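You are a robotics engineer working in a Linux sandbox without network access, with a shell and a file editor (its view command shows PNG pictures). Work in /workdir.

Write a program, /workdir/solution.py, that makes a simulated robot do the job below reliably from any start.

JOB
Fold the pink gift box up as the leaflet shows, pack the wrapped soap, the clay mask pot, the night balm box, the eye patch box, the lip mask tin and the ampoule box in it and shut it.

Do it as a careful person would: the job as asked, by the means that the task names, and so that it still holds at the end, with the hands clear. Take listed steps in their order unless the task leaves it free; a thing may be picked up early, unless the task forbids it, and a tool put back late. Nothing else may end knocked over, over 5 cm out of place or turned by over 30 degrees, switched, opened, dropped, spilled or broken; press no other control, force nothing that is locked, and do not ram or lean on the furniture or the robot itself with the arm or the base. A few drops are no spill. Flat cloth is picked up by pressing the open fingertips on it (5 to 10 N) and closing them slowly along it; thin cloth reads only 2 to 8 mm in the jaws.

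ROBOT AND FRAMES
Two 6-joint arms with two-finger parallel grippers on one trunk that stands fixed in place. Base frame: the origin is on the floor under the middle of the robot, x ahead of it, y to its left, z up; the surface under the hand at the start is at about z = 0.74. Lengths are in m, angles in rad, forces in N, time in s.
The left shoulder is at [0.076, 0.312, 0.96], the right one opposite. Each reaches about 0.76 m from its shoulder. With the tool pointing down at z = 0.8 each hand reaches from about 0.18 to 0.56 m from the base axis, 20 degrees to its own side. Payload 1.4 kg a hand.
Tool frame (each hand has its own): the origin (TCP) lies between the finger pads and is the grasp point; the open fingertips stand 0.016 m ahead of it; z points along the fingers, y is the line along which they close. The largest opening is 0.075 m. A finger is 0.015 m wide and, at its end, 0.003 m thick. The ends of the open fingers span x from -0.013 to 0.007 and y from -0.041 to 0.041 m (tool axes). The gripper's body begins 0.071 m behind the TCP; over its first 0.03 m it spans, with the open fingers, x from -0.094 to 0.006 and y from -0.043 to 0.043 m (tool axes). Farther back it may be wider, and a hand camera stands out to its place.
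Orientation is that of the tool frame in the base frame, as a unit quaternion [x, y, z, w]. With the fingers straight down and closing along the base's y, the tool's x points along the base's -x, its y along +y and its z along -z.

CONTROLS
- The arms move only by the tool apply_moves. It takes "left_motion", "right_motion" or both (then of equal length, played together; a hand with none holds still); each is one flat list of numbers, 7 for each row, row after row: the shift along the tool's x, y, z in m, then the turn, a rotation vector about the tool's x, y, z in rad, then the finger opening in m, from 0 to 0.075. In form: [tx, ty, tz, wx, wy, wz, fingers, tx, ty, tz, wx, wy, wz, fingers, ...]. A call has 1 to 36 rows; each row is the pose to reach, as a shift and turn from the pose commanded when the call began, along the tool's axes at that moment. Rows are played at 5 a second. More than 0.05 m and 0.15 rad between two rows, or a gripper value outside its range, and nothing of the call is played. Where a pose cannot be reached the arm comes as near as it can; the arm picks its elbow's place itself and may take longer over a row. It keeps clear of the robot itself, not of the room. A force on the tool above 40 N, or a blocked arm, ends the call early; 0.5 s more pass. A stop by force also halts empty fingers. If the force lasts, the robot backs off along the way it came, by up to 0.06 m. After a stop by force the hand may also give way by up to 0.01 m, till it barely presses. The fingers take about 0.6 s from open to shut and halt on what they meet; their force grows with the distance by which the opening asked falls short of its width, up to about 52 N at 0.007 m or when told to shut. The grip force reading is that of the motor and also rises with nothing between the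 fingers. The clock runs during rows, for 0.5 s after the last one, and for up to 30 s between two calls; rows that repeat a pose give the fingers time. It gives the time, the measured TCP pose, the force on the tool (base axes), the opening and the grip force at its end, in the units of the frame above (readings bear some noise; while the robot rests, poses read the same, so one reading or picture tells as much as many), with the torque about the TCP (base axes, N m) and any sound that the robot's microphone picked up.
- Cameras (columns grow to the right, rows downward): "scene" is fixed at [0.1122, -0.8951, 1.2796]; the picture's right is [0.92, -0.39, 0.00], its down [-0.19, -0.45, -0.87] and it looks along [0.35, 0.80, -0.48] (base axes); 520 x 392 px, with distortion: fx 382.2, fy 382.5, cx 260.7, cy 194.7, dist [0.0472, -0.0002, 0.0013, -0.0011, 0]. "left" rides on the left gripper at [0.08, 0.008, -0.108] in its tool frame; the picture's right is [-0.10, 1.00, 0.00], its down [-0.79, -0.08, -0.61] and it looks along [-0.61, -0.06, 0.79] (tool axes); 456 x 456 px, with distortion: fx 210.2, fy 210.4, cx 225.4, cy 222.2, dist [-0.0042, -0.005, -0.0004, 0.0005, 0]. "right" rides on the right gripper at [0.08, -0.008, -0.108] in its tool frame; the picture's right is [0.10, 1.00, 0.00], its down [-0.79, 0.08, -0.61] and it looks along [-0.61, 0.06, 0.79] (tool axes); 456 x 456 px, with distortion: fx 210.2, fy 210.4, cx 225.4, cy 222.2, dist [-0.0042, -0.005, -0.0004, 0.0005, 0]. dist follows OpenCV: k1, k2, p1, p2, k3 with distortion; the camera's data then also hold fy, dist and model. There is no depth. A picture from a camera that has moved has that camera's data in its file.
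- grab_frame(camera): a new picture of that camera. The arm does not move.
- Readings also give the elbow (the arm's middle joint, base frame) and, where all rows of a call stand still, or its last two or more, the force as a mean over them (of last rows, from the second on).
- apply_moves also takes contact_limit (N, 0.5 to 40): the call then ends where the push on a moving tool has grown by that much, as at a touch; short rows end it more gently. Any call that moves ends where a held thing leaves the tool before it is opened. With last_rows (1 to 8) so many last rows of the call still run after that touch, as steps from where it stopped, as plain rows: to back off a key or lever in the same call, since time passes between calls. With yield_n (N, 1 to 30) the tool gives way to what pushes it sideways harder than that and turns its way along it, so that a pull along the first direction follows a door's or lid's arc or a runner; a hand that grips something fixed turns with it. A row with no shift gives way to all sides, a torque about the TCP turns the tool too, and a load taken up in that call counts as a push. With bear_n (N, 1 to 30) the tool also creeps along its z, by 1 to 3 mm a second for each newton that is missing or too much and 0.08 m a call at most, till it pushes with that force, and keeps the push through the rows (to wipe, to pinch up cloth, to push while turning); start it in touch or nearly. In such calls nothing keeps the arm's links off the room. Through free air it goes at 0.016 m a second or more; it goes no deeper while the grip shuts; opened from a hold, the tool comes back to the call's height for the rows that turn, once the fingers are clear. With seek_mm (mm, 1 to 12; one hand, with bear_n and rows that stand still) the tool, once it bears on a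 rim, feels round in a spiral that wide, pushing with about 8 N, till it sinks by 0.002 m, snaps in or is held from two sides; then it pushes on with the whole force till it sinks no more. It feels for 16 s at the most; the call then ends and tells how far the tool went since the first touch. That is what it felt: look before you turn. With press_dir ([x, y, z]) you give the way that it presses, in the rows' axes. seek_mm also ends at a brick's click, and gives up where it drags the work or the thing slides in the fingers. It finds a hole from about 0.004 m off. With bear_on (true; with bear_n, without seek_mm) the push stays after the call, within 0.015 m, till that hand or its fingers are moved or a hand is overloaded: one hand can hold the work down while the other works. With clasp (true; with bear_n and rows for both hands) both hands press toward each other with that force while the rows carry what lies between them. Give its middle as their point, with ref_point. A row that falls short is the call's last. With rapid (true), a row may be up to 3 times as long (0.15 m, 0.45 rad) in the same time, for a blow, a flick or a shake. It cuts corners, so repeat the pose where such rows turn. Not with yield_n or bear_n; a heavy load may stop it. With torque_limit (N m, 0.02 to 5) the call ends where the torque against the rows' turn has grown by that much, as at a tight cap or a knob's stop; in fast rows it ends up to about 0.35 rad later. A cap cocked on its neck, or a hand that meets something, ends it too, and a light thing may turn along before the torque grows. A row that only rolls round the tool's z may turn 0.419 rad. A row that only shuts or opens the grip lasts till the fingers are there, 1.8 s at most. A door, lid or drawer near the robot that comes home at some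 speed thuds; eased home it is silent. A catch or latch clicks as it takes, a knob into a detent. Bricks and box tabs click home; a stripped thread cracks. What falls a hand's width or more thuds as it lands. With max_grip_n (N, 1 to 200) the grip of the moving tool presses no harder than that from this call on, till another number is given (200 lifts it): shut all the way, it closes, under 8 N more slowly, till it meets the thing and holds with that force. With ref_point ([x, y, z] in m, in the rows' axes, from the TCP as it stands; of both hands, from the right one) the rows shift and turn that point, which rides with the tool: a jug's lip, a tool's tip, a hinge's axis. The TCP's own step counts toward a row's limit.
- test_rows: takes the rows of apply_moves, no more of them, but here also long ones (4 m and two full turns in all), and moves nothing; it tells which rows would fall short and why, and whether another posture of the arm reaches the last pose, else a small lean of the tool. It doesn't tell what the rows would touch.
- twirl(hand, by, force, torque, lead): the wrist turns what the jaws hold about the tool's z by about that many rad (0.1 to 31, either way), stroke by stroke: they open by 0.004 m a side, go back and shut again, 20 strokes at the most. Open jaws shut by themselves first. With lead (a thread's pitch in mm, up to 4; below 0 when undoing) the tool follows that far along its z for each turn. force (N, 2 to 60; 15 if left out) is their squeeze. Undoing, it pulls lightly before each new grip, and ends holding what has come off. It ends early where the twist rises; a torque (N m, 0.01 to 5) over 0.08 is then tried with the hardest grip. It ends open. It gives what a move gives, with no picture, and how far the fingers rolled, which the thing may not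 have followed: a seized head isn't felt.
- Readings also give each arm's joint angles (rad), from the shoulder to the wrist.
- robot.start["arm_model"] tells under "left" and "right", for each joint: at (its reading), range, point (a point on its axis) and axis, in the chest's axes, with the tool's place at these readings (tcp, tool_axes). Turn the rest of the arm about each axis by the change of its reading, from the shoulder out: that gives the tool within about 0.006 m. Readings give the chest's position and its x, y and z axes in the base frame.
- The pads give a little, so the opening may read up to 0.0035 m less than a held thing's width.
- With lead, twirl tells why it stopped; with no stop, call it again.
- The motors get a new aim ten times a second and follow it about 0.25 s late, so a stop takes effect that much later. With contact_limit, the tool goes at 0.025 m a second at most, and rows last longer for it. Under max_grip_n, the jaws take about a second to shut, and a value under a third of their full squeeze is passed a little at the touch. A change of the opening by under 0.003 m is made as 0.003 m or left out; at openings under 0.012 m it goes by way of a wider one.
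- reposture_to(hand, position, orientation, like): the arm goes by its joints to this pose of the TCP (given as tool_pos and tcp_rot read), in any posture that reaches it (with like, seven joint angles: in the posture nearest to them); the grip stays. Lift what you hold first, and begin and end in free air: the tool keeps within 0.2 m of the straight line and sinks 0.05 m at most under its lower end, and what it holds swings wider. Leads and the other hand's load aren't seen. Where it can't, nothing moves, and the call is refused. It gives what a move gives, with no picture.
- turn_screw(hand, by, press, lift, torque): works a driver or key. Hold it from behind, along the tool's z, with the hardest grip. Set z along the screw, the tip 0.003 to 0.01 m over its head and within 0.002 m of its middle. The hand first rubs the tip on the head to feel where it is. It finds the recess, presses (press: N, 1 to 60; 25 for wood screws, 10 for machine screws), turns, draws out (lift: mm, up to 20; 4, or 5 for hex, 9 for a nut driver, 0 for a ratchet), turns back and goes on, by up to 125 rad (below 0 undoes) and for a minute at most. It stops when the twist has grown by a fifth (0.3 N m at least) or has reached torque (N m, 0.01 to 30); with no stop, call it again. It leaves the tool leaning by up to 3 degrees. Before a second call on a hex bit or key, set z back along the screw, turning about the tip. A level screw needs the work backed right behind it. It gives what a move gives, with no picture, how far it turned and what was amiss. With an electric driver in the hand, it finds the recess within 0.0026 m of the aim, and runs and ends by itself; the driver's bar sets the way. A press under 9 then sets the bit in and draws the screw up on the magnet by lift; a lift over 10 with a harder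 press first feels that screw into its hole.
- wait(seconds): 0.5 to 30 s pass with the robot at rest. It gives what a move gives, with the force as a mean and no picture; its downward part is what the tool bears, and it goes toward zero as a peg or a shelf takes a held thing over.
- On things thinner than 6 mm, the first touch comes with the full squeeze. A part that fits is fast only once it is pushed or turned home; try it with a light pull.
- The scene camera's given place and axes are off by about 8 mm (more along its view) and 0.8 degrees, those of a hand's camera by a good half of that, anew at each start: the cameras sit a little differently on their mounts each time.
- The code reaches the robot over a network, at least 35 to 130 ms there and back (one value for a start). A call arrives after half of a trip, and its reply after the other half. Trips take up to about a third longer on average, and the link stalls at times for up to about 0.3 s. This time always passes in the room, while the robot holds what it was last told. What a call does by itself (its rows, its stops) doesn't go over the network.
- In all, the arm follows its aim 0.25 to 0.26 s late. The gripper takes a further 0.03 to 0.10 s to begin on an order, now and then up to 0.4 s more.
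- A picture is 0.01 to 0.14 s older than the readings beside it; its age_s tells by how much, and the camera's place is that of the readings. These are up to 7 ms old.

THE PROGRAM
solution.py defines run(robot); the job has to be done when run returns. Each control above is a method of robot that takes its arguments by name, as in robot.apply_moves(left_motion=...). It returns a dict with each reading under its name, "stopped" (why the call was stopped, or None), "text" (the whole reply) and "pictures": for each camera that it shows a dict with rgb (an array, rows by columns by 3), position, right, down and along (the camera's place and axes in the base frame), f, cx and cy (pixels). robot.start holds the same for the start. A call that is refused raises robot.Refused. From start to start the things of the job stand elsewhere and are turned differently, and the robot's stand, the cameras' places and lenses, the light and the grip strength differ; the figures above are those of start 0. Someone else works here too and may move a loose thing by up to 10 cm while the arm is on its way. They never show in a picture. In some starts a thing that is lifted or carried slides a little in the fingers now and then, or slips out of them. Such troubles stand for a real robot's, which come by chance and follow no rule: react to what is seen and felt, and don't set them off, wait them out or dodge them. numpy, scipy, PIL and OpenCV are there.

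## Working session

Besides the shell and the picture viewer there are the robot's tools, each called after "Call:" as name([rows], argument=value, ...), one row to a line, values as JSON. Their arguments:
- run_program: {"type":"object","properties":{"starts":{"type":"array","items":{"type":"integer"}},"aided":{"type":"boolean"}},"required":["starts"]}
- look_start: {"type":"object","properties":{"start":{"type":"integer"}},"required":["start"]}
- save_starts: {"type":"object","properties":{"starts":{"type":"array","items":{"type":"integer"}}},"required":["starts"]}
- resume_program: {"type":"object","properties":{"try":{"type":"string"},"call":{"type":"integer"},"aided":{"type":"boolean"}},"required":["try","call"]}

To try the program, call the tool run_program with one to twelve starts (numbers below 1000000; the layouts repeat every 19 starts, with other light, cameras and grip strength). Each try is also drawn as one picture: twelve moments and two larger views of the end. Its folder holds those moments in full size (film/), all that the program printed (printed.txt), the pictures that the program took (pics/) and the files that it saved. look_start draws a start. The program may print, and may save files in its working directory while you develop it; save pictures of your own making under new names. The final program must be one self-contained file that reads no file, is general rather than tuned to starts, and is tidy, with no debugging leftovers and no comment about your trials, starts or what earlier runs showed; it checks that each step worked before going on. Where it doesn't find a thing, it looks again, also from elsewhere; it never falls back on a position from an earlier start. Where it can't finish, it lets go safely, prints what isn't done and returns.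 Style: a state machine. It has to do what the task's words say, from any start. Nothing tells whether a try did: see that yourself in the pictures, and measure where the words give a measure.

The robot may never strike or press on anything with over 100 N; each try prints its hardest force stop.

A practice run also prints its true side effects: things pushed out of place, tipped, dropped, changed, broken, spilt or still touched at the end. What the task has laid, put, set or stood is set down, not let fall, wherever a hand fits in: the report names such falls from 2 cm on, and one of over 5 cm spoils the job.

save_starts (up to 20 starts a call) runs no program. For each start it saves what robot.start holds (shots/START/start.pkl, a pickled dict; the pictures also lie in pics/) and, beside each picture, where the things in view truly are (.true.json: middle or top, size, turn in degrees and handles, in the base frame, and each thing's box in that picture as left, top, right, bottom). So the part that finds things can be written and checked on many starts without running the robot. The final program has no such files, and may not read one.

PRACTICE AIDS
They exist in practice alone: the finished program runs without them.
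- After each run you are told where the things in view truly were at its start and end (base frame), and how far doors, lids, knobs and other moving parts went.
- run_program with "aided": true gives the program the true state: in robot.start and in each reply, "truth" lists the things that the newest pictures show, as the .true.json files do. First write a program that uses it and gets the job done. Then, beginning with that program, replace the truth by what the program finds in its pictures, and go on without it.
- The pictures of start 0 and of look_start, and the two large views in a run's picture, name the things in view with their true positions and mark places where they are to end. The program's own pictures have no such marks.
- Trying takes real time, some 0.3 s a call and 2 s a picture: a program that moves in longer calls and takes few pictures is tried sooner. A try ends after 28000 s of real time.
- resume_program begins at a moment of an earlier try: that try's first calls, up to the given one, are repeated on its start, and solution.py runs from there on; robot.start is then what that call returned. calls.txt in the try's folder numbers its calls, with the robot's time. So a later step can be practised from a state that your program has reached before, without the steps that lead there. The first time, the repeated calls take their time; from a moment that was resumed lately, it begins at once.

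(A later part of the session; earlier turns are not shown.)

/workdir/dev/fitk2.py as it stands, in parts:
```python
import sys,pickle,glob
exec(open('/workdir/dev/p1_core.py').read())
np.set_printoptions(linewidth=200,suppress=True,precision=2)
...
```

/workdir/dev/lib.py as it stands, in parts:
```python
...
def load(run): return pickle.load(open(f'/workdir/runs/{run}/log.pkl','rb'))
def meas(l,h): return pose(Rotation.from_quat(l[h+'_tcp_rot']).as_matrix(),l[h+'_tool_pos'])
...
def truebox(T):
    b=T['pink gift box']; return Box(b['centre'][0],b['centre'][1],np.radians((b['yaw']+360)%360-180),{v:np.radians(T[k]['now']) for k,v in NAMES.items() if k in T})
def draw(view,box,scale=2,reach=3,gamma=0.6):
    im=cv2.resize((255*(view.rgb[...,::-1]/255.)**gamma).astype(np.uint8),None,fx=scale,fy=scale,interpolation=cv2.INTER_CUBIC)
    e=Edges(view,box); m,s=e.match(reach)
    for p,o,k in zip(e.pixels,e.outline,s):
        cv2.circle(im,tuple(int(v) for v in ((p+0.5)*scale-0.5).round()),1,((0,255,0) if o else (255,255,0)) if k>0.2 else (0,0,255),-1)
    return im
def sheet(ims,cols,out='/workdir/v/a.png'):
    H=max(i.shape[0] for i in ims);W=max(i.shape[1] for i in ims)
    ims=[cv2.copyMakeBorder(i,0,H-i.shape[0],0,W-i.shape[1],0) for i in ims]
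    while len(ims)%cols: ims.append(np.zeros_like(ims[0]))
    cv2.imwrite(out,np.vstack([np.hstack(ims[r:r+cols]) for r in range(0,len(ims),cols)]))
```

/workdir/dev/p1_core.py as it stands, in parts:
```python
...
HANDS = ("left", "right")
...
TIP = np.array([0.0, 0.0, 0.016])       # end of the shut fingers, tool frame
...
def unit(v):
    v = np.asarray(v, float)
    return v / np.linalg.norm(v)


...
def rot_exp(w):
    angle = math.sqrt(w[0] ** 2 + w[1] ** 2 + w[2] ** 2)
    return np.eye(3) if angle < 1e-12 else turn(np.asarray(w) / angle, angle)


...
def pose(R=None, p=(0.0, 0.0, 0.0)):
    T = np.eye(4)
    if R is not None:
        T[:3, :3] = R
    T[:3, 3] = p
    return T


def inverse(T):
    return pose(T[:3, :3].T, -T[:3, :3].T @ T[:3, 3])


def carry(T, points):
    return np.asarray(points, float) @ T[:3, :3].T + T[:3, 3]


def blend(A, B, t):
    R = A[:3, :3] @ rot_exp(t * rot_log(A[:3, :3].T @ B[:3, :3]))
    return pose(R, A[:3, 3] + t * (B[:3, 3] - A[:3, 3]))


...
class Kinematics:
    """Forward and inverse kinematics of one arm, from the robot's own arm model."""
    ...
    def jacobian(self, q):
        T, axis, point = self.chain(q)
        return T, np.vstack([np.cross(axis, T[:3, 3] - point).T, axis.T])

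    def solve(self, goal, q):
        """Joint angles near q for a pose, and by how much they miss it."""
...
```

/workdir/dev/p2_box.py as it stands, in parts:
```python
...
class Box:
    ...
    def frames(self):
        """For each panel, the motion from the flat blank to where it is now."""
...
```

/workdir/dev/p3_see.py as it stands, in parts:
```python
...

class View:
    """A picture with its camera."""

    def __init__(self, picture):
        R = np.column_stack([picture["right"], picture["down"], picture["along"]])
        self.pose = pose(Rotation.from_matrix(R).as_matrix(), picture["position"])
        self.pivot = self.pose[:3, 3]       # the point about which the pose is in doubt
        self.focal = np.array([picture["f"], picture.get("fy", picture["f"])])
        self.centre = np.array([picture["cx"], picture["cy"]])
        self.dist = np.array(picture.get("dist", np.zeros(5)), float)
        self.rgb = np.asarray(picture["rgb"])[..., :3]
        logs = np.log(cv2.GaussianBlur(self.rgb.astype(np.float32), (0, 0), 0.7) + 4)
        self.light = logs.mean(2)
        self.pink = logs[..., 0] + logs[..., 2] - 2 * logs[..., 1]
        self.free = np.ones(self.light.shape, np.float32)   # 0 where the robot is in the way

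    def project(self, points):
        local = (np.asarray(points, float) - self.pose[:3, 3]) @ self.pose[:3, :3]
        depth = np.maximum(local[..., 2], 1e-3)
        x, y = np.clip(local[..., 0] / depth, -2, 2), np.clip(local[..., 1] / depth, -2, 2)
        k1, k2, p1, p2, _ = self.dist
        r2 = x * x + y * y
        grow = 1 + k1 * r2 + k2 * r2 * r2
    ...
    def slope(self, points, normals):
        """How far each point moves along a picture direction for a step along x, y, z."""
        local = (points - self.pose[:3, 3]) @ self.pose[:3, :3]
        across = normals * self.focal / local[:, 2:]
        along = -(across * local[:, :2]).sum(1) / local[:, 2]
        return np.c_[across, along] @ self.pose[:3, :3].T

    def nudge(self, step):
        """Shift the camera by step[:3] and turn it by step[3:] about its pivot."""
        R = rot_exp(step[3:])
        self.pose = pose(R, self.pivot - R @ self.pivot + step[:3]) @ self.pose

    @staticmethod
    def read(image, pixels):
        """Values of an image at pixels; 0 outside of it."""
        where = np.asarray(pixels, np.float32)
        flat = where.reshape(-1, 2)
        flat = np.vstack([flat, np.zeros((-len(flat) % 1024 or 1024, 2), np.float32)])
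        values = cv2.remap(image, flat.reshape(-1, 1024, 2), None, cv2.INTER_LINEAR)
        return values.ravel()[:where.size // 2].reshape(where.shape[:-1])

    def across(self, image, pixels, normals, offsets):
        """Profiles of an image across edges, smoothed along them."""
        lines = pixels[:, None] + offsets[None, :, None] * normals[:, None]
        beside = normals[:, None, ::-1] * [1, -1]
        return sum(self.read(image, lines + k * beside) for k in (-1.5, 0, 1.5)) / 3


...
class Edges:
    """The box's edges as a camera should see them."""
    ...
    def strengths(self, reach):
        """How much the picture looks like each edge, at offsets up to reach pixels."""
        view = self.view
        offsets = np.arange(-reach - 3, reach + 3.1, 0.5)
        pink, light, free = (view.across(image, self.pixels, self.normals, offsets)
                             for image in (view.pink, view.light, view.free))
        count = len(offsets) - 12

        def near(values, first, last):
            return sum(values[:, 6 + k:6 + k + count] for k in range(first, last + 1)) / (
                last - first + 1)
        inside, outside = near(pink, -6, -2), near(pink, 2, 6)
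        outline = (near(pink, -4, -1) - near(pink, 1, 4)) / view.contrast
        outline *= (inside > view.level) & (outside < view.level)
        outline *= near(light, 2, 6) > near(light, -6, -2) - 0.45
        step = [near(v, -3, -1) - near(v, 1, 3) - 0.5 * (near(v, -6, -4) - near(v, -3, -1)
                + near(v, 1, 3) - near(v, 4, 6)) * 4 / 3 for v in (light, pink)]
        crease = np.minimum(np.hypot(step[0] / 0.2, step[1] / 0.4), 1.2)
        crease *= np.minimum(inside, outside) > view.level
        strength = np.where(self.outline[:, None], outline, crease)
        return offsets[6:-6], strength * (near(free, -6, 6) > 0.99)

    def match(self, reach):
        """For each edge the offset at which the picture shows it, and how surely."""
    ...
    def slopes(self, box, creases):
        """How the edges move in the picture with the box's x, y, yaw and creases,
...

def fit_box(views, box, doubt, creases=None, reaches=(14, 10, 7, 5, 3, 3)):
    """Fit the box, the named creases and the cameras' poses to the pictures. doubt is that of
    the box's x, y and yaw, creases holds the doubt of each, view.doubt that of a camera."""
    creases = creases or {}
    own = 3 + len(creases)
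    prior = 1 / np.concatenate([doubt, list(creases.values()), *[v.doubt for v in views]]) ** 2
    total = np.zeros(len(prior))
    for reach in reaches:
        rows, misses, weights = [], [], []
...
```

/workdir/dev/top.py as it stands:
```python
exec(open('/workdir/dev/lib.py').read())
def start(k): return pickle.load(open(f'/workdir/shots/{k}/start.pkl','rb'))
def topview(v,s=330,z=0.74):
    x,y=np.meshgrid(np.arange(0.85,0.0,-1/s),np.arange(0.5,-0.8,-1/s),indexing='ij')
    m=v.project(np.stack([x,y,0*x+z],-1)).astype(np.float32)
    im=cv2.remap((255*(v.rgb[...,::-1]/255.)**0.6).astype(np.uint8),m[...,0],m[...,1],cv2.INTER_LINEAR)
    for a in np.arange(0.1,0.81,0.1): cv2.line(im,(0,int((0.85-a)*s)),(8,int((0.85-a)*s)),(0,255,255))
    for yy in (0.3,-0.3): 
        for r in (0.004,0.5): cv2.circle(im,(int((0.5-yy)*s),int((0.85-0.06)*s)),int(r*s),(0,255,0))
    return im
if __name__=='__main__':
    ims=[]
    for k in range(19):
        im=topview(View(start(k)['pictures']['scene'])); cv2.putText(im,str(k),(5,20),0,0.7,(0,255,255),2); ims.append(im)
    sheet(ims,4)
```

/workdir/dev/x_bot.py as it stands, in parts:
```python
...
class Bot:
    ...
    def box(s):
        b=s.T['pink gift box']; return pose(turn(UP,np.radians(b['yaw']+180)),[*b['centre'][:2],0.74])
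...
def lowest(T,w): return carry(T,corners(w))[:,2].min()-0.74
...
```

View /workdir/v/a.png

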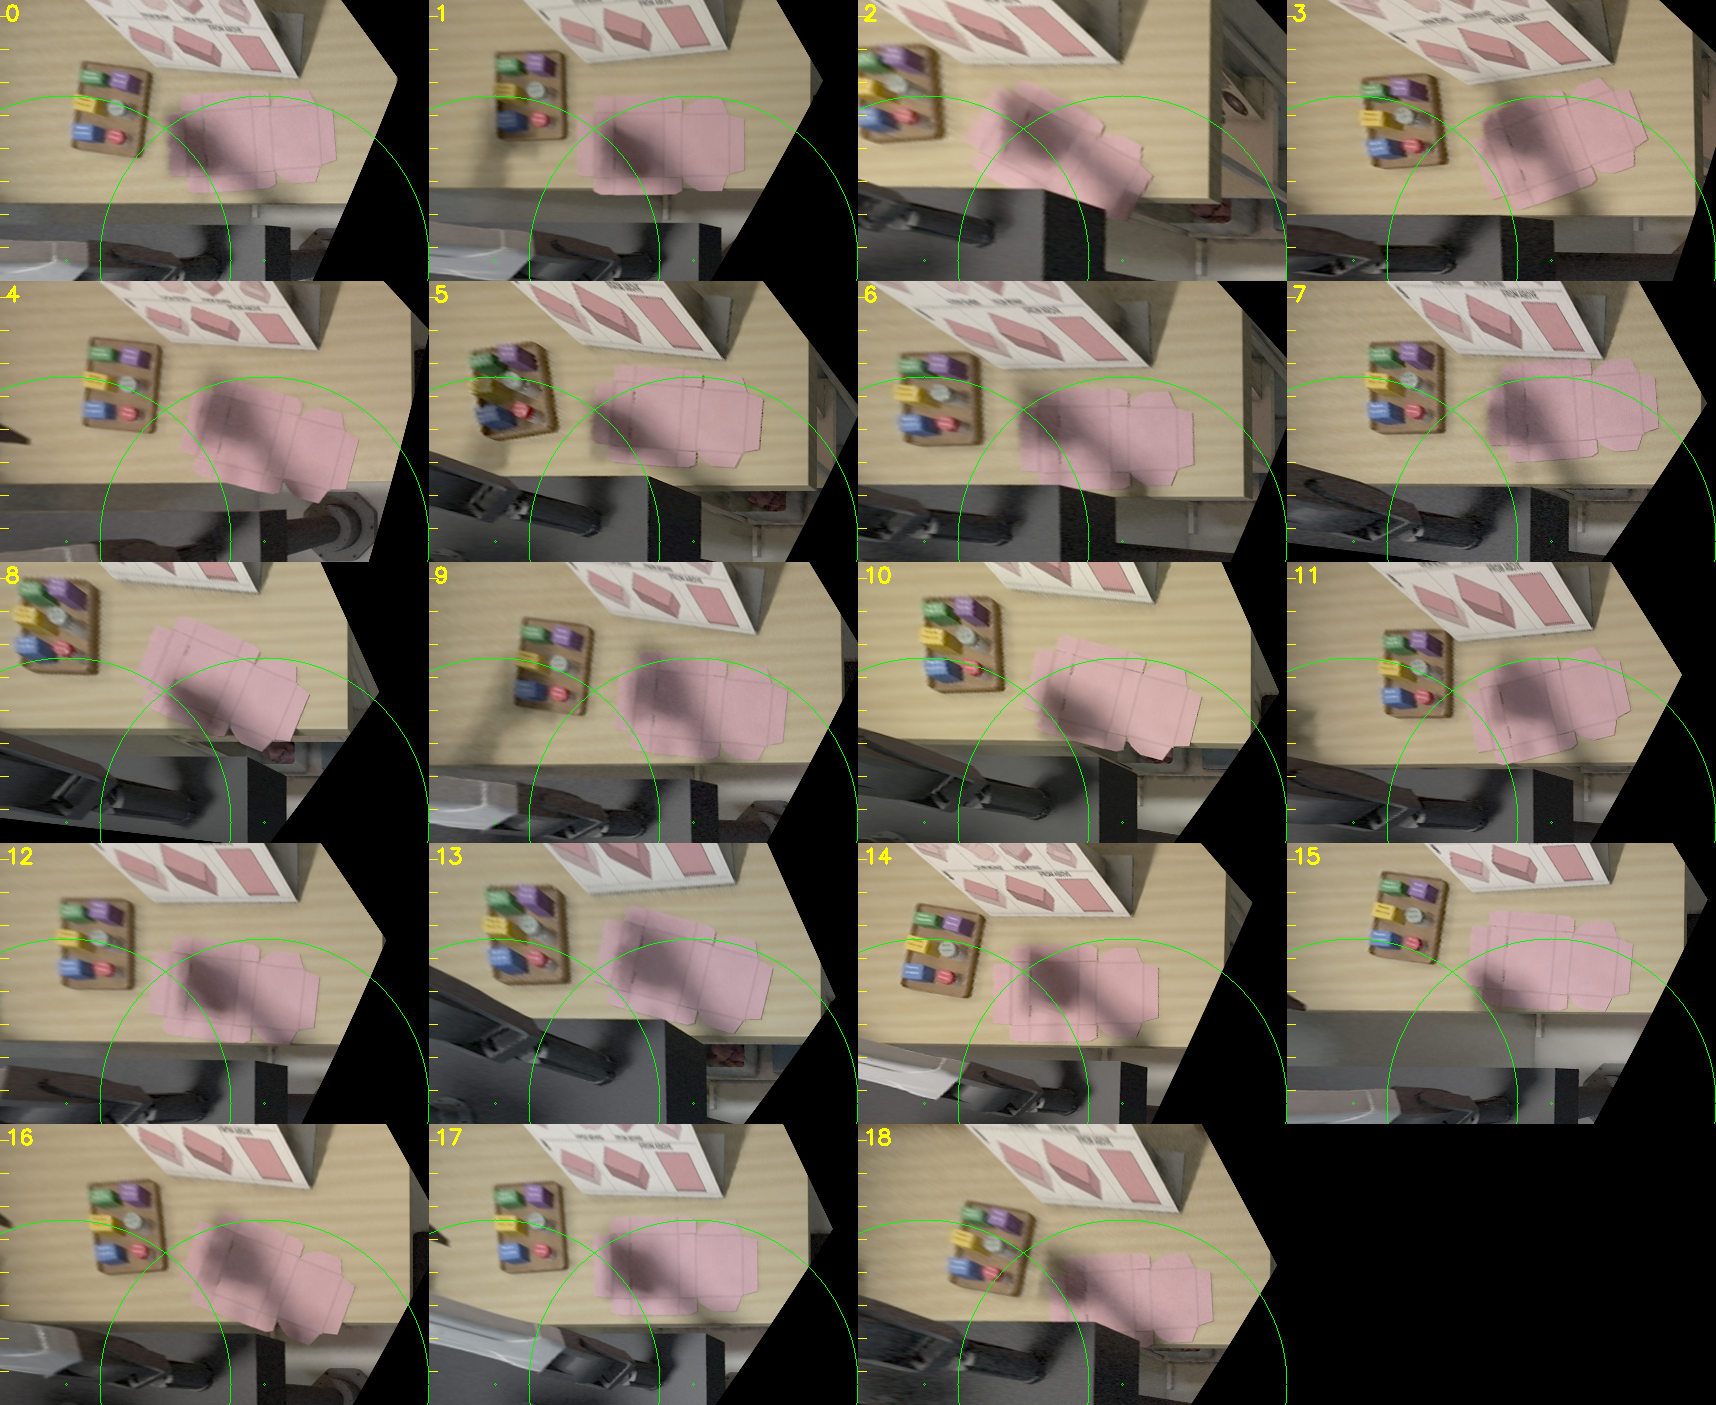

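```bash
cd /workdir
cat > dev/t2.py <<'EOF'
exec(open('/workdir/dev/lib.py').read())
from scipy.ndimage import gaussian_filter1d
res={}
for hand in HANDS:
  for k in range(19):
    st=pickle.load(open(f'shots/{k}/start.pkl','rb')); v=View(st['pictures'][hand]); M=meas(st,hand); w=st[hand+'_gripper_width']
    v.pose=inverse(M)@v.pose
    g=cv2.GaussianBlur(v.rgb.astype(np.float32).mean(2),(0,0),0.7)
    for s in (1,-1):
        for kind,zs in (('out',np.arange(0.012,-0.066,-0.006)),('in',np.arange(0.012,-0.03,-0.006))):
            for z in zs:
                f=(lambda z,t: np.array([0.0065,s*(w/2+0.003+(0.016-z)*0.23+t),z])) if kind=='out' else (lambda z,t: np.array([-0.004-(0.016-z)*0.93-t,s*w/2,z]))
                p=v.project(f(z,0)); a=v.project(f(z+0.001,0))-p; n=unit(a[::-1]*[1,-1]); 
                side=np.sign(n[0])*(s if kind=='out' else -s); n=n*side
                off=np.arange(-14,14.1,0.25); pr=v.across(g,p[None],n[None],off)[0]; d=gaussian_filter1d(pr,4,order=1); i=np.argmax(d)
                if d[i]>2.0 and 0<i<len(off)-1:
                    res.setdefault((kind,round(z,3),hand,s),[]).append((off[i],(v.project(f(z,0.001))-p)@n))
for kind in('out','in'):
  for z in sorted({k[1] for k in res if k[0]==kind},reverse=True):
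    print(kind,z,*[f"| {h[0]}{s:+d} n{len(r)} {np.median(r[:,0]):.1f}px sd{1.48*np.median(abs(r[:,0]-np.median(r[:,0]))):.1f} ({r[:,1].mean():.2f}/mm)" for h in HANDS for s in(1,-1) for r in [np.array(res.get((kind,z,h,s),[[0,0]]))]])
EOF
python3 dev/t2.py
```

```text
out 0.012 | l+1 n9 -3.8px sd2.6 (1.21/mm) | l-1 n19 -2.0px sd7.0 (1.04/mm) | r+1 n17 -1.0px sd3.0 (1.04/mm) | r-1 n13 -1.5px sd4.8 (1.21/mm)
out 0.006 | l+1 n12 -4.6px sd2.4 (1.25/mm) | l-1 n19 -2.5px sd8.5 (1.08/mm) | r+1 n19 -1.2px sd5.2 (1.08/mm) | r-1 n15 -2.0px sd4.8 (1.25/mm)
out 0.0 | l+1 n12 -5.2px sd2.4 (1.30/mm) | l-1 n19 -3.0px sd8.9 (1.12/mm) | r+1 n19 -2.0px sd4.8 (1.12/mm) | r-1 n18 -2.0px sd5.2 (1.29/mm)
out -0.006 | l+1 n13 -5.8px sd2.6 (1.35/mm) | l-1 n19 -3.2px sd8.9 (1.16/mm) | r+1 n19 -2.2px sd5.2 (1.16/mm) | r-1 n17 -2.2px sd4.1 (1.35/mm)
out -0.012 | l+1 n16 -5.0px sd3.3 (1.41/mm) | l-1 n19 -3.5px sd8.9 (1.20/mm) | r+1 n18 -3.2px sd5.2 (1.20/mm) | r-1 n17 -2.5px sd4.4 (1.40/mm)
out -0.018 | l+1 n17 -3.8px sd4.1 (1.46/mm) | l-1 n19 -2.5px sd8.1 (1.25/mm) | r+1 n18 -2.4px sd5.2 (1.25/mm) | r-1 n17 -1.5px sd4.4 (1.46/mm)
out -0.024 | l+1 n18 -2.6px sd3.9 (1.53/mm) | l-1 n19 -1.0px sd8.5 (1.30/mm) | r+1 n14 -3.1px sd7.4 (1.30/mm) | r-1 n18 -0.4px sd4.3 (1.52/mm)
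out -0.03 | l+1 n19 -1.5px sd4.1 (1.60/mm) | l-1 n18 0.8px sd9.8 (1.35/mm) | r+1 n17 3.2px sd5.9 (1.35/mm) | r-1 n18 1.2px sd4.4 (1.59/mm)
out -0.036 | l+1 n18 0.0px sd3.9 (1.68/mm) | l-1 n18 1.4px sd9.2 (1.41/mm) | r+1 n14 1.8px sd5.4 (1.41/mm) | r-1 n18 3.0px sd4.4 (1.67/mm)
out -0.042 | l+1 n17 1.5px sd3.7 (1.76/mm) | l-1 n16 2.5px sd8.1 (1.48/mm) | r+1 n19 4.0px sd5.9 (1.47/mm) | r-1 n17 4.5px sd5.2 (1.76/mm)
out -0.048 | l+1 n17 3.2px sd3.7 (1.86/mm) | l-1 n14 4.4px sd8.9 (1.55/mm) | r+1 n18 4.6px sd5.5 (1.54/mm) | r-1 n16 6.6px sd5.4 (1.85/mm)
out -0.054 | l+1 n16 3.9px sd2.0 (1.96/mm) | l-1 n14 4.6px sd6.5 (1.62/mm) | r+1 n18 6.2px sd5.7 (1.62/mm) | r-1 n17 8.2px sd5.2 (1.95/mm)
out -0.06 | l+1 n16 2.0px sd3.1 (2.08/mm) | l-1 n10 7.8px sd5.4 (1.71/mm) | r+1 n14 7.1px sd6.5 (1.71/mm) | r-1 n15 5.8px sd9.6 (2.07/mm)
in 0.012 | l+1 n10 1.2px sd3.9 (0.22/mm) | l-1 n19 -1.2px sd6.3 (0.31/mm) | r+1 n19 0.0px sd3.7 (0.31/mm) | r-1 n12 -1.0px sd6.3 (0.22/mm)
in 0.006 | l+1 n15 1.8px sd3.7 (0.22/mm) | l-1 n19 -1.5px sd5.9 (0.31/mm) | r+1 n19 0.2px sd3.0 (0.31/mm) | r-1 n18 -0.4px sd5.7 (0.22/mm)
in 0.0 | l+1 n17 1.2px sd3.0 (0.22/mm) | l-1 n19 -1.5px sd7.0 (0.31/mm) | r+1 n19 -0.5px sd3.7 (0.31/mm) | r-1 n19 -0.2px sd6.3 (0.22/mm)
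in -0.006 | l+1 n16 0.1px sd2.6 (0.22/mm) | l-1 n19 -2.5px sd6.3 (0.32/mm) | r+1 n19 1.8px sd4.1 (0.32/mm) | r-1 n19 -0.8px sd6.3 (0.22/mm)
in -0.012 | l+1 n18 0.1px sd2.6 (0.22/mm) | l-1 n19 -3.0px sd6.7 (0.32/mm) | r+1 n19 -0.8px sd3.3 (0.32/mm) | r-1 n19 -1.2px sd6.3 (0.22/mm)
in -0.018 | l+1 n18 0.0px sd2.6 (0.23/mm) | l-1 n19 -3.8px sd5.9 (0.32/mm) | r+1 n19 -2.5px sd3.7 (0.32/mm) | r-1 n19 -2.0px sd7.0 (0.23/mm)
in -0.024 | l+1 n18 -1.0px sd3.0 (0.23/mm) | l-1 n19 -3.0px sd4.1 (0.33/mm) | r+1 n19 -3.0px sd3.7 (0.33/mm) | r-1 n19 -2.8px sd7.0 (0.23/mm)
```

```bash
cd /workdir; cat > dev/t2.py <<'EOF'
exec(open('/workdir/dev/lib.py').read())
ZO=np.arange(0.012,-0.061,-0.004); ZI=np.arange(0.012,-0.03,-0.004)
to=np.interp(-ZO,[-0.016,0.012,0.048,0.062],[0.002,0.0068,0.0205,0.024]); ti=0*ZI
def fit(v,w,to,ti):
    v.pivot=v.pose[:3,3].copy(); g=np.sqrt(cv2.GaussianBlur(v.rgb.astype(np.float32).mean(2),(0,0),0.7))
    P=[];D=[];O=[]
    for s in(1,-1):
        a=np.c_[0*ZO+0.0065,s*(w/2+to),ZO]; b=np.c_[-0.004-(0.016-ZI)*0.93,s*(w/2+ti),ZI]
        P+=[a,b]; D+=[np.gradient(a,axis=0),np.gradient(b,axis=0)]; O+=[s]*len(a)+[-s]*len(b)
    P=np.vstack(P);D=np.vstack(D);O=np.array(O); tot=np.zeros(6); prior=1/np.array([.004]*3+[.007]*3)**2
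    for reach in (16,10,6,3,3):
        p=v.project(P); a=v.project(P+0.1*D)-p; n=a[:,::-1]*[1,-1]; n/=np.linalg.norm(n,axis=1)[:,None]; n*=(np.sign(n[:,0])*O)[:,None]
        off=np.arange(-reach-2,reach+2.1,0.25); pr=v.across(g,p,n,off); d=pr[:,16:]+pr[:,12:-4]-pr[:,4:-12]-pr[:,:-16]; i=np.argmax(d,1); miss=off[8:-8][i]; sure=np.clip(d.max(1)/3-0.3,0,1)
        sl=v.slope(P,n); J=-np.c_[sl,np.cross(P-v.pivot,sl)]; step=np.zeros(6)
        for sc in np.geomspace(reach,1,6):
            wt=sure/(1+((miss-J@step)/sc)**2)**2; step=np.linalg.solve((J.T*wt)@J+np.diag(prior),J.T@(wt*miss)-prior*tot)
        tot+=step; v.nudge(step)
    return tot,(miss-J@step)/sl[:,1]*O*1.0,wt
data=[]
for hand in HANDS:
  for k in range(19):
    st=pickle.load(open(f'shots/{k}/start.pkl','rb')); data.append((st['pictures'][hand],meas(st,hand),st[hand+'_gripper_width'],hand))
for it in range(6):
    R=[];W=[];TT=[];tips=[]
    for p,M,w,h in data:
        v=View(p); v.pose=inverse(M)@v.pose; P0=v.pose.copy(); t,r,wt=fit(v,w,to,ti); R.append(r.reshape(2,-1)); W.append(wt.reshape(2,-1)); TT.append(t); tips.append(carry(v.pose@inverse(P0),TIP)-TIP)
    R=np.vstack(R);W=np.vstack(W)+1e-9; m=(R*W).sum(0)/W.sum(0); to=to+m[:len(ZO)]; ti=ti-m[len(ZO):]
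    print('rms mm',1000*np.sqrt((R**2*W).sum()/W.sum()).round(5),'wsum',np.sort(W.reshape(38,-1).sum(1))[[0,1,2,5,19,37]].round(0),'tip mean',np.mean(tips,0)*1000,'sd',np.std(tips,0)*1000,'rot',np.degrees(np.mean(TT,0)[3:]),np.degrees(np.std(TT,0)[3:]))
print(np.c_[ZO,to].T*1000); print(np.c_[ZI,ti].T*1000); print((np.array(tips)*1000).round(1).T)
EOF
python3 dev/t2.py
```

```text
rms mm 0.34 wsum [27. 28. 28. 32. 35. 41.] tip mean [-0.087  0.164  2.405] sd [4.182 2.762 3.476] rot [-0.06   0.591  0.023] [0.162 0.087 0.095]
rms mm 0.21000000000000002 wsum [40. 42. 42. 44. 46. 51.] tip mean [-0.296  0.205  2.457] sd [4.296 2.78  3.743] rot [-0.094  0.362  0.004] [0.209 0.138 0.124]
rms mm 0.18000000000000002 wsum [44. 45. 45. 46. 50. 53.] tip mean [-0.407  0.215  2.375] sd [4.325 2.78  3.796] rot [-0.109  0.214 -0.006] [0.22  0.15  0.139]
rms mm 0.17 wsum [45. 45. 46. 47. 50. 53.] tip mean [-0.46   0.215  2.309] sd [4.333 2.785 3.804] rot [-0.11   0.131 -0.006] [0.224 0.155 0.14 ]
rms mm 0.17 wsum [44. 45. 46. 47. 50. 53.] tip mean [-0.483  0.212  2.254] sd [4.339 2.782 3.805] rot [-0.109  0.084 -0.009] [0.223 0.156 0.144]
rms mm 0.17 wsum [44. 45. 45. 47. 50. 53.] tip mean [-0.501  0.215  2.202] sd [4.338 2.784 3.795] rot [-0.11   0.053 -0.007] [0.226 0.155 0.143]
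[[ 12.      8.      4.      0.     -4.     -8.    -12.    -16.    -20.    -24.    -28.    -32.    -36.    -40.    -44.    -48.    -52.    -56.    -60.   ]
 [  2.024   2.724   3.433   4.128   4.846   5.517   6.357   7.838   9.54   11.225  12.895  14.573  16.228  17.906  19.545  21.103  21.964  23.43   23.544]]
[[ 12.      8.      4.      0.     -4.     -8.    -12.    -16.    -20.    -24.    -28.   ]
 [ -0.395  -0.318  -0.288  -0.185   0.07    0.319   0.561   0.852   1.14    1.4     1.672]]
[[-3.3 -7.8  4.8 -3.5  1.9  4.9  0.6  0.2 -2.2 -8.8 -2.4  1.4  2.5  0.4 -6.4  1.6  6.6 -4.6 -2.9 -3.   1.2 -2.8  8.3 -6.   0.6 -0.2  2.3 -1.3 -5.4  8.4 -3.7  0.7 -3.  -7.4  4.7  5.8  1.7 -2.8]
 [ 4.4  2.7 -1.3  2.7 -0.6 -6.   1.1  0.7  0.6 -3.3  3.6 -0.   2.  -6.5  2.8 -0.   0.1  3.4 -0.1  1.8 -1.7  0.5 -5.7  3.6 -3.   1.6 -0.   4.5  0.2 -2.2 -2.3  3.8 -0.8  1.9  3.7 -1.5 -2.  -0.5]
 [ 1.9  5.8  0.6  6.3  4.5 -6.4  4.3  3.3  6.5  8.6  3.2 -3.4 -2.3 -0.9  0.1  4.6 -2.5  2.1  5.3  6.6 -1.2  1.2 -1.1  4.2 -1.4  2.2  2.2  7.5  7.8 -0.9  7.9  1.1  5.   4.7 -3.8 -4.  -0.8  4.6]]
```

```bash
cd /workdir; cat > dev/t2.py <<'EOF'
exec(open('/workdir/dev/lib.py').read())
def truth(k):
    T={}
    for f in glob.glob(f'/workdir/shots/{k}/pics/*.true.json'):
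        d=json.load(open(f)); d=d if isinstance(d,list) else d.get('things',d)
        for t in d: T[t['name'].replace('pink gift box ','')]=t
    return T
for k in range(19):
    st=pickle.load(open(f'shots/{k}/start.pkl','rb')); box=truebox(truth(k)); o=f'{k:2d}'
    for c in ('scene','right'):
        v=View(st['pictures'][c]); m=np.zeros(v.pink.shape,np.uint8)
        for n,T in box.frames().items(): cv2.fillConvexPoly(m,v.project(carry(T,PANELS[n].corners)).astype(np.int32),1)
        if c=='right': m[200:]=0
        ins=cv2.erode(m,np.ones((15,15)))>0; out=(cv2.dilate(m,np.ones((51,51)))>0)&(cv2.dilate(m,np.ones((21,21)))==0)
        if c=='right': out[200:]=0
        if ins.sum()<20: o+=' | -'; continue
        L=np.median(v.light[ins]); out&=v.light>L-0.3
        q=lambda a: ' '.join(f'{x:+.2f}' for x in np.percentile(a,[10,50,90]))
        o+=f' | card {q(v.pink[ins])} tab {q(v.pink[out])} L {L:.1f}'
    print(o)
EOF
python3 dev/t2.py; cat >> dev/lib.py <<'EOF'
def truth(k):
    T={}
    for f in glob.glob(f'/workdir/shots/{k}/pics/*.true.json'):
        d=json.load(open(f)); d=d if isinstance(d,list) else d.get('things',d)
        for t in d: T[t['name'].replace('pink gift box ','')]=t
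    return T
def start(k): return pickle.load(open(f'/workdir/shots/{k}/start.pkl','rb'))
EOF
```

```text
 0 | card +0.34 +0.35 +0.38 tab -0.21 -0.18 -0.02 L 4.9 | card +0.33 +0.35 +0.37 tab -0.20 -0.19 -0.16 L 4.9
 1 | card +0.33 +0.34 +0.37 tab -0.23 -0.22 -0.18 L 4.8 | card +0.33 +0.34 +0.37 tab -0.22 -0.05 -0.01 L 4.8
 2 | card +0.31 +0.35 +0.37 tab -0.23 -0.21 -0.00 L 4.6 | card +0.34 +0.38 +0.42 tab -0.20 -0.18 +0.02 L 4.5
 3 | card +0.33 +0.35 +0.38 tab -0.22 -0.20 -0.04 L 4.9 | card +0.33 +0.35 +0.38 tab -0.22 -0.19 -0.16 L 4.7
 4 | card +0.37 +0.39 +0.41 tab -0.18 -0.16 -0.14 L 4.8 | card +0.32 +0.34 +0.37 tab -0.23 -0.20 -0.02 L 4.7
 5 | card +0.32 +0.33 +0.35 tab -0.23 -0.21 +0.24 L 4.9 | card +0.34 +0.36 +0.39 tab -0.21 -0.18 +0.36 L 4.9
 6 | card +0.32 +0.35 +0.37 tab -0.22 -0.20 -0.04 L 4.9 | card +0.32 +0.34 +0.36 tab -0.21 -0.19 -0.07 L 4.9
 7 | card +0.34 +0.37 +0.40 tab -0.21 -0.19 +0.03 L 4.9 | card +0.35 +0.37 +0.40 tab -0.21 -0.18 -0.17 L 4.7
 8 | card +0.34 +0.35 +0.37 tab -0.21 -0.20 -0.11 L 4.9 | card +0.33 +0.35 +0.38 tab -0.21 -0.20 -0.18 L 4.7
 9 | card +0.33 +0.35 +0.39 tab -0.22 -0.20 -0.17 L 4.9 | card +0.35 +0.37 +0.40 tab -0.20 -0.16 -0.03 L 4.9
10 | card +0.26 +0.28 +0.30 tab -0.28 -0.27 -0.26 L 5.0 | card +0.33 +0.35 +0.37 tab -0.22 -0.20 -0.18 L 4.8
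11 | card +0.35 +0.37 +0.39 tab -0.20 -0.18 -0.02 L 4.8 | card +0.41 +0.43 +0.46 tab -0.14 -0.11 +0.06 L 4.7
12 | card +0.35 +0.37 +0.39 tab -0.21 -0.19 -0.17 L 4.7 | card +0.32 +0.35 +0.37 tab -0.22 -0.06 -0.01 L 4.8
13 | card +0.33 +0.36 +0.38 tab -0.21 -0.20 -0.04 L 4.8 | card +0.36 +0.39 +0.41 tab -0.18 -0.16 -0.14 L 4.8
14 | card +0.33 +0.35 +0.38 tab -0.22 -0.20 -0.05 L 4.7 | card +0.33 +0.36 +0.39 tab -0.19 -0.13 +0.15 L 4.9
15 | card +0.34 +0.36 +0.37 tab -0.20 -0.18 -0.02 L 5.0 | card +0.38 +0.40 +0.43 tab -0.16 -0.14 -0.13 L 5.0
16 | card +0.34 +0.36 +0.38 tab -0.21 -0.19 -0.05 L 4.8 | card +0.31 +0.33 +0.35 tab -0.24 -0.21 -0.04 L 4.7
17 | card +0.34 +0.36 +0.38 tab -0.21 -0.19 -0.03 L 4.9 | card +0.37 +0.38 +0.41 tab -0.17 -0.15 +0.01 L 4.9
18 | card +0.31 +0.34 +0.37 tab -0.22 -0.21 -0.18 L 4.9 | card +0.33 +0.36 +0.39 tab -0.20 -0.18 -0.01 L 4.7
```

```bash
cd /workdir; python3 - <<'EOF'
s=open('dev/p3_see.py').read()
# view
s=s.replace('''        self.pivot = self.pose[:3, 3]       # the point about which the pose is in doubt
''','''        self.given = self.pose
        self.pivot = self.pose[:3, 3]       # the point about which the pose is in doubt
''')
s=s.replace('''        self.free = np.ones(self.light.shape, np.float32)   # 0 where the robot is in the way
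''','''        self.free = np.ones(self.light.shape, np.float32)   # 0 where the robot is in the way

    def hide(self, points, margin):
        """Leave out the part of the picture that a convex body covers."""
        hull = cv2.convexHull(self.project(points).round().astype(np.int32))
        cv2.fillConvexPoly(self.free, hull, 0)
        cv2.polylines(self.free, [hull], True, 0, 2 * margin)
''')
s=s.replace('''    def nudge(self, step):
        """Shift the camera by step[:3] and turn it by step[3:] about its pivot."""
        R = rot_exp(step[3:])
        self.pose = pose(R, self.pivot - R @ self.pivot + step[:3]) @ self.pose
''','''    def correct(self, twist):
        self.pose = twisted(self.given, twist, self.pivot)
''')
s=s.replace('view.contrast','PINK_STEP').replace('view.level','PINK')
s=s.replace('''class View:''','''PINK = 0.13                             # card is pinker than this, the table and greys are not
PINK_STEP = 0.55                        # from the table to the card


class View:''')
s=s[:s.index('def fit_box')]
s+='''def robust_step(J, miss, sure, prior, offset, reach):
    """Least-squares step that heeds stray matches less and less."""
    step = np.zeros(len(prior))
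    for scale in np.geomspace(reach, max(0.2 * reach, 0.7), 5):
        weight = sure / (1 + ((miss - J @ step) / scale) ** 2) ** 2
        normal = (J.T * weight) @ J + prior
        step = np.linalg.solve(normal, J.T @ (weight * miss) - prior @ offset)
    return step, normal, weight


def finger_outline(width):
    """The fingers' outline as the hand's camera sees it: points in the tool frame, the
    direction of the outline there, and on which side the background is."""
    outer, inner = np.arange(0.009, -0.05, -0.004), np.arange(0.009, -0.03, -0.004)
    thick = np.interp(-outer, [-0.0098, 0.0135, 0.05], [0.002, 0.0061, 0.0211])
    pad = np.interp(-inner, [-0.0098, 0.002, 0.03], [-0.0004, -0.0002, 0.0017])
    lines, sides = [], []
    for s in (1, -1):
        lines += [np.c_[np.full(len(outer), 0.007), s * (width / 2 + thick), outer],
                  np.c_[0.93 * inner - 0.0163, s * (width / 2 + pad), inner]]
        sides += [s] * len(outer) + [-s] * len(inner)
    return np.vstack(lines), np.vstack([np.gradient(a, axis=0) for a in lines]), np.array(sides)


def fit_mount(picture, tool, width):
    """How the camera truly sits on the hand, from the fingers in its picture: a motion in the
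    tool frame, and the share of their outline that was found."""
    view = View(picture)
    view.pose = view.given = inverse(tool) @ view.pose
    view.pivot = view.given[:3, 3]
    bright = np.exp(view.light / 2)
    points, along, sides = finger_outline(width)
    prior, twist = np.diag(np.repeat([0.004, 0.007], 3) ** -2.0), np.zeros(6)
    for reach in (18, 10, 6, 3, 3):
        pixels = view.project(points)
        normals = (view.project(points + 0.1 * along) - pixels)[:, ::-1] * [1, -1]
        normals *= (np.sign(normals[:, 0]) * sides / np.linalg.norm(normals, axis=1))[:, None]
        offsets = np.arange(-reach - 2, reach + 2.1, 0.25)
        line = view.across(bright, pixels, normals, offsets)
        rise = line[:, 16:] + line[:, 12:-4] - line[:, 4:-12] - line[:, :-16]
        slope = view.slope(points, normals)
        step, _, weight = robust_step(
            -np.c_[slope, np.cross(points - view.pivot, slope)], offsets[8:-8][rise.argmax(1)],
            np.clip(rise.max(1) / 3 - 0.3, 0, 1), prior, twist, reach)
        twist += step
        view.correct(twist)
    return view.pose @ inverse(view.given), float(weight.mean())


def hide_gripper(view, tool, width):
    """Leave a hand's own gripper out of its camera's picture."""
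    for s in (1, -1):
        finger = np.array([[0.007, 0.002, 0.016], [-0.004, -0.001, 0.016], [0.007, 0.024, -0.056],
                           [-0.05, 0.0, -0.035], [0.007, 0.0, -0.056]])
        view.hide(carry(tool, (finger + [0, width / 2, 0]) * [1, s, 1]), 4)
    view.hide(carry(tool, [[0.007, y, z] for y in (-0.2, 0.2) for z in (-0.055, -0.13)]), 4)
'''
open('dev/p3_see.py','w').write(s)
s=open('dev/p1_core.py').read()
s=s.replace('''def blend(A''','''def twisted(T, twist, pivot):
    """A pose shifted by twist[:3] and turned by twist[3:] about a pivot."""
    R = rot_exp(twist[3:])
    return pose(R, pivot - R @ pivot + twist[:3]) @ T


def blend(A''')
open('dev/p1_core.py','w').write(s)
EOF
cat > dev/t1.py <<'EOF'
exec(open('/workdir/dev/lib.py').read())
ims=[]; OUT={}
for run in ('023_start0','023_start9','023_start14'):
    L=load(run); print(run); K=Kinematics(L[0]['start'],'right'); mount=None; OUT[run]=[]
    ks=[n for n,e in L.items() if 'right' in e['pics']]
    ms=[fit_mount(L[n]['pics']['right'],meas(L[n]['last'],'right'),L[n]['last']['right_gripper_width']) for n in ks]
    print(np.array([[*(carry(m,TIP)-TIP)*1000,a] for m,a in ms]).T.round(1))
    mount=ms[1][0]
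    for n in ks:
        e=L[n]; v=View(e['pics']['right']); M=meas(e['last'],'right'); v.pivot=M[:3,3]; box=truebox(L[0]['T'])
        v.pose=v.given=M@mount@inverse(M)@v.pose; hide_gripper(v,M,e['last']['right_gripper_width'])
        tw=np.zeros(6); prior=np.diag(np.repeat([0.01,0.1],3)**-2.)
        for reach in (25,20,14,10,7,5,3,3):
            ed=Edges(v,box); miss,sure=ed.match(reach); st,N,wt=robust_step(ed.slopes(box,[])[1],miss,sure,prior,tw,reach); tw+=st; v.correct(tw)
        q=np.array(e['last']['right_joint angles'])[K.JOINTS]
        OUT[run].append((e['mem'].get('tag','-'),q,tw,N,K.jacobian(q)[1],M,e['last']))
        print(n,f"{e['mem'].get('tag','-'):8s} d",(tw[:3]*1000).round(1),'rot',np.degrees(tw[3:]).round(1),f'ag {wt.sum():.0f}','q-err',np.degrees(np.linalg.solve(K.jacobian(q)[1],tw)).round(1),'q',q.round(1),f"tipz {lowest(twisted(M,tw,v.pivot))*1000:.1f}" if 0 else f"tipz {carry(twisted(M,tw,v.pivot),TIP)[2]*1000-740:.1f}")
        if run=='023_start9' and n in ks[1:5]: 
            im=draw(v,box,1.5); im[cv2.resize(v.free,im.shape[:2][::-1])<0.5,0]=200; ims.append(im)
sheet(ims,2); pickle.dump(OUT,open('v/t1.pkl','wb'))
EOF
python3 dev/t1.py
```

```text
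023_start0
[[-2.4 -3.6 -3.5 -0.2 -3.6 -3.8 -4.  -3.7 -4.  -3.6 -3.5 -3.7]
 [ 1.8  1.9  2.6  2.3  3.1  2.   0.3  1.8  1.6  1.7  1.8  1.5]
 [ 4.   4.2  3.4 -2.2  4.   2.6  4.2  4.5  4.4  4.   4.7  4.1]
 [ 0.8  0.9  0.5  0.3  0.8  0.8  0.8  0.5  0.5  0.5  0.5  0.5]]
0 -        d [ 5.3 -7.2 13.1] rot [-0.1  2.   0.3] ag 103 q-err [-2.1  1.6 -4.8  4.6 -1.4 -2.3] q [0.8 0.3 1.4 1.5 1.6 0.8] tipz 262.0
3 high     d [-2.2  1.4  0.6] rot [-0.7  0.1 -0.3] ag 86 q-err [ 0.6  0.  -0.   0.4  0.6  0.9] q [ 0.3  0.4  1.5  1.2  1.6 -1.3] tipz 162.5
5 near     d [-0.2 -2.3 -0.3] rot [-0.3  0.5 -0.5] ag 35 q-err [-0.4  0.4 -0.4  0.6  0.1  0.2] q [ 0.4  0.2  2.2  0.7  1.6 -1.2] tipz 68.7
7 near+25  d [ 1.4 -0.6 -1.4] rot [-0.1 -0.9 -0.3] ag 29 q-err [-0.1 -0.3  0.6 -1.1  0.3  0.4] q [ 0.3  0.6  1.7  1.2  1.5 -1.3] tipz 67.6
9 near-20  d [-1.5 -1.6 -2.1] rot [-0.6  0.6 -0.4] ag 54 q-err [ 0.1  0.6 -0.2  0.3  0.4  0.4] q [ 0.5  0.1  2.5  0.3  1.7 -1.2] tipz 65.9
11 far-45   d [-1.   1.1 -2.3] rot [-0.5  0.7 -0.1] ag 34 q-err [ 0.3  0.4 -0.5  1.   0.5  0.2] q [ 0.3  0.5  2.2 -0.3  1.8 -1.4] tipz 65.5
13 far      d [ 0.2 -0.5 -0.4] rot [0.  0.1 0.2] ag 42 q-err [-0.1  0.2 -0.2  0.2 -0.1 -0.2] q [ 0.3  0.9  1.1  1.1  1.6 -1.4] tipz 71.1
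15 far12    d [-0.3 -1.  -0.2] rot [-0.1  0.4  0.4] ag 15 q-err [-0.1  0.3 -0.6  0.7 -0.  -0.5] q [ 0.3  1.1  0.9  1.1  1.6 -1.4] tipz 13.8
17 far0     d [ 0.2 -1.1 -0.2] rot [-0.1  0.1  0.3] ag 13 q-err [-0.1  0.1 -0.   0.1  0.1 -0.4] q [ 0.3  1.1  1.   1.1  1.6 -1.4] tipz 3.1
19 press10  d [ 1.2 -1.2  0.1] rot [-0.2 -0.1  0.4] ag 13 q-err [-0.1  0.1 -0.2  0.1  0.3 -0.5] q [ 0.3  1.1  1.   1.1  1.6 -1.4] tipz -0.4
21 press22  d [ 4.4 -1.2  0.5] rot [-0.1 -0.3  0.5] ag 11 q-err [-0.2  0.7 -1.6  0.6  0.2 -0.6] q [ 0.3  1.1  1.   1.1  1.6 -1.4] tipz -3.9
23 far12b   d [ 0.1 -0.6 -0.5] rot [0.  0.1 0.6] ag 16 q-err [-0.1  0.1 -0.1  0.1 -0.  -0.7] q [ 0.3  1.1  0.9  1.1  1.6 -1.4] tipz 11.1
023_start9
[[-4.9 -5.3 -2.9  0.  -5.3 -5.7 -5.4 -5.  -5.1 -5.4 -5.2 -5.1]
 [ 0.1  1.8  3.1  3.   2.3  1.6  0.5  1.   1.2  1.1  1.1  1.2]
 [ 5.6  6.   1.2 -3.4  5.6  5.1  6.   5.6  5.8  5.7  6.5  5.7]
 [ 0.8  0.9  0.4  0.3  0.8  0.8  0.8  0.6  0.6  0.6  0.6  0.6]]
0 -        d [  7.1 -14.6  10.5] rot [-0.   2.9 -0.6] ag 98 q-err [-3.7  2.7 -5.2  5.1 -1.4 -3.1] q [0.5 0.2 1.4 1.5 1.6 0.5] tipz 284.6
3 high     d [-2.2  1.8 -0.6] rot [-0.7  1.7 -1.1] ag 90 q-err [ 0.5  1.4 -1.6  2.   0.5  1.6] q [ 0.2  0.3  1.7  1.1  1.6 -1.3] tipz 161.1
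5 near     d [ 0.4 -0.2  0.6] rot [-1.2  1.9 -1.2] ag 32 q-err [ 0.3  2.1 -2.4  2.4  0.7  1.5] q [ 0.2  0.2  2.3  0.7  1.6 -1.2] tipz 70.2
7 near+25  d [-0.5 -0.6  0.6] rot [-0.6  0.1 -1.2] ag 31 q-err [-0.1  0.1 -0.1  0.1  0.1  1.3] q [ 0.2  0.5  1.9  1.1  1.5 -1.3] tipz 70.0
9 near-20  d [-1.2 -2.3 -5.5] rot [-0.8  1.4 -1.5] ag 53 q-err [-0.1  2.3 -0.9  0.4  0.7  1.3] q [ 0.3 -0.   2.6  0.3  1.7 -1.2] tipz 62.4
11 far-45   d [-0.3  2.2 -6.5] rot [-0.5  1.8 -1.5] ag 34 q-err [ 0.9  1.5 -2.   2.7  1.8  1.7] q [ 0.2  0.4  2.3 -0.4  1.8 -1.3] tipz 61.4
13 far      d [-1.5 -1.4 -0.7] rot [-0.1  1.7 -1. ] ag 42 q-err [-0.2  1.5 -2.5  2.7 -0.1  0.8] q [ 0.1  0.8  1.3  1.   1.6 -1.3] tipz 70.8
15 far12    d [-0.8 -0.3  0.4] rot [ 0.3  1.4 -0.6] ag 15 q-err [-0.2  1.3 -2.6  2.7 -0.4  0.4] q [ 0.1  1.   1.2  1.   1.6 -1.4] tipz 14.7
17 far0     d [-0.9  0.1 -0.4] rot [ 0.2  0.2 -0.6] ag 12 q-err [-0.1  0.1 -0.1  0.2 -0.2  0.5] q [ 0.1  1.   1.2  1.   1.6 -1.4] tipz 2.8
19 press10  d [ 0.1 -0.2 -0.4] rot [ 0.3  0.1 -0.5] ag 11 q-err [-0.1  0.2 -0.4  0.2 -0.3  0.4] q [ 0.1  1.   1.2  0.9  1.6 -1.4] tipz -0.2
21 press22  d [ 3.2 -0.5  0.3] rot [ 0.2 -0.2 -0.4] ag 11 q-err [-0.2  0.5 -1.1  0.4 -0.2  0.2] q [ 0.1  1.   1.2  0.9  1.6 -1.4] tipz -3.3
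23 far12b   d [-1.4 -0.1 -0.1] rot [ 0.6  1.  -0.6] ag 12 q-err [-0.3  0.7 -1.4  1.7 -0.7  0.3] q [ 0.1  1.   1.2  1.   1.6 -1.4] tipz 8.1
023_start14
[[-6.8 -5.  -4.5 -5.5 -4.9 -4.7 -4.8 -5.2 -5.  -5.1 -5.3 -5. ]
 [ 1.9  1.   1.3  0.5  1.9  2.   0.6  0.   1.   0.9  0.9  0.7]
 [ 2.4  1.9  1.4  0.8  2.5  2.7  2.2  1.2  1.5  2.1  1.8  2. ]
 [ 0.8  0.8  0.5  0.4  0.9  0.5  0.8  0.5  0.5  0.5  0.5  0.5]]
0 -        d [  5.8 -14.4  -6.6] rot [-3.3  3.5  1.2] ag 97 q-err [-2.2  3.3 -2.8  4.3 -0.5 -3.4] q [0.8 0.4 1.2 1.5 1.6 0.8] tipz 242.1
3 high     d [  0.6 -11.3  -3. ] rot [-2.   3.8  0.7] ag 79 q-err [-1.5  2.8 -3.3  4.7 -0.5 -2.3] q [ 0.6  0.6  1.4  1.2  1.6 -1. ] tipz 157.3
5 near     d [ 0.1 -0.1 -0.2] rot [-0.  -0.2 -0.1] ag 19 q-err [ 0.  -0.   0.1 -0.2  0.2  0.2] q [ 0.8  0.4  2.   0.8  1.6 -0.8] tipz 68.5
7 near+25  d [ 1.9 -8.7  6.1] rot [-1.7  0.5  0.5] ag 27 q-err [-0.7  0.1 -1.   2.6  1.4 -0.8] q [ 0.6  0.7  1.6  1.2  1.3 -1. ] tipz 76.1
9 near-20  d [ 17.7 -24.1   0.1] rot [-3.1  7.6  2.9] ag 43 q-err [-7.5  1.9 -4.5  7.5 -5.9 -9.6] q [ 0.9  0.3  2.2  0.4  1.8 -0.8] tipz 67.8
11 far-45   d [-12.9  -5.3   3.9] rot [-5.3  1.5  0.5] ag 26 q-err [ 1.5 -1.2  0.2  4.8  3.2 -1.4] q [ 0.6  0.6  2.  -0.2  2.  -1.1] tipz 72.7
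13 far      d [ -0.1 -13.3   0.9] rot [-0.5  3.4  1.4] ag 30 q-err [-1.7  2.  -4.1  5.2 -1.2 -3. ] q [ 0.5  1.   0.9  1.2  1.6 -1.1] tipz 72.6
15 far12    d [ -2.1 -12.7  -2.4] rot [-2.3 -0.1  1.3] ag 18 q-err [-0.4 -1.6  4.2 -1.6  2.1 -1.7] q [ 0.5  1.2  0.7  1.2  1.6 -1.1] tipz 12.0
17 far0     d [ -1.8 -13.3  -2.1] rot [-1.9  0.   1.3] ag 16 q-err [-0.6 -1.7  4.3 -1.6  1.7 -1.9] q [ 0.5  1.2  0.8  1.2  1.6 -1.1] tipz 4.6
19 press10  d [-1.2 -0.3 -0.4] rot [-0.3  0.2  1.6] ag 8 q-err [ 0.2 -0.3  0.8 -0.1  0.2 -1.5] q [ 0.5  1.2  0.8  1.2  1.6 -1.1] tipz 3.2
21 press22  d [ 2.3 -0.2  0.2] rot [-0.2 -0.2  1.5] ag 8 q-err [ 0.   0.3 -0.5  0.2  0.3 -1.5] q [ 0.5  1.2  0.8  1.2  1.6 -1.1] tipz -0.5
23 far12b   d [-2.2 -0.2 -0.6] rot [-0.2  0.5  1.4] ag 11 q-err [ 0.1 -0.3  0.8  0.   0.  -1.3] q [ 0.5  1.2  0.7  1.2  1.6 -1.1] tipz 11.7
```

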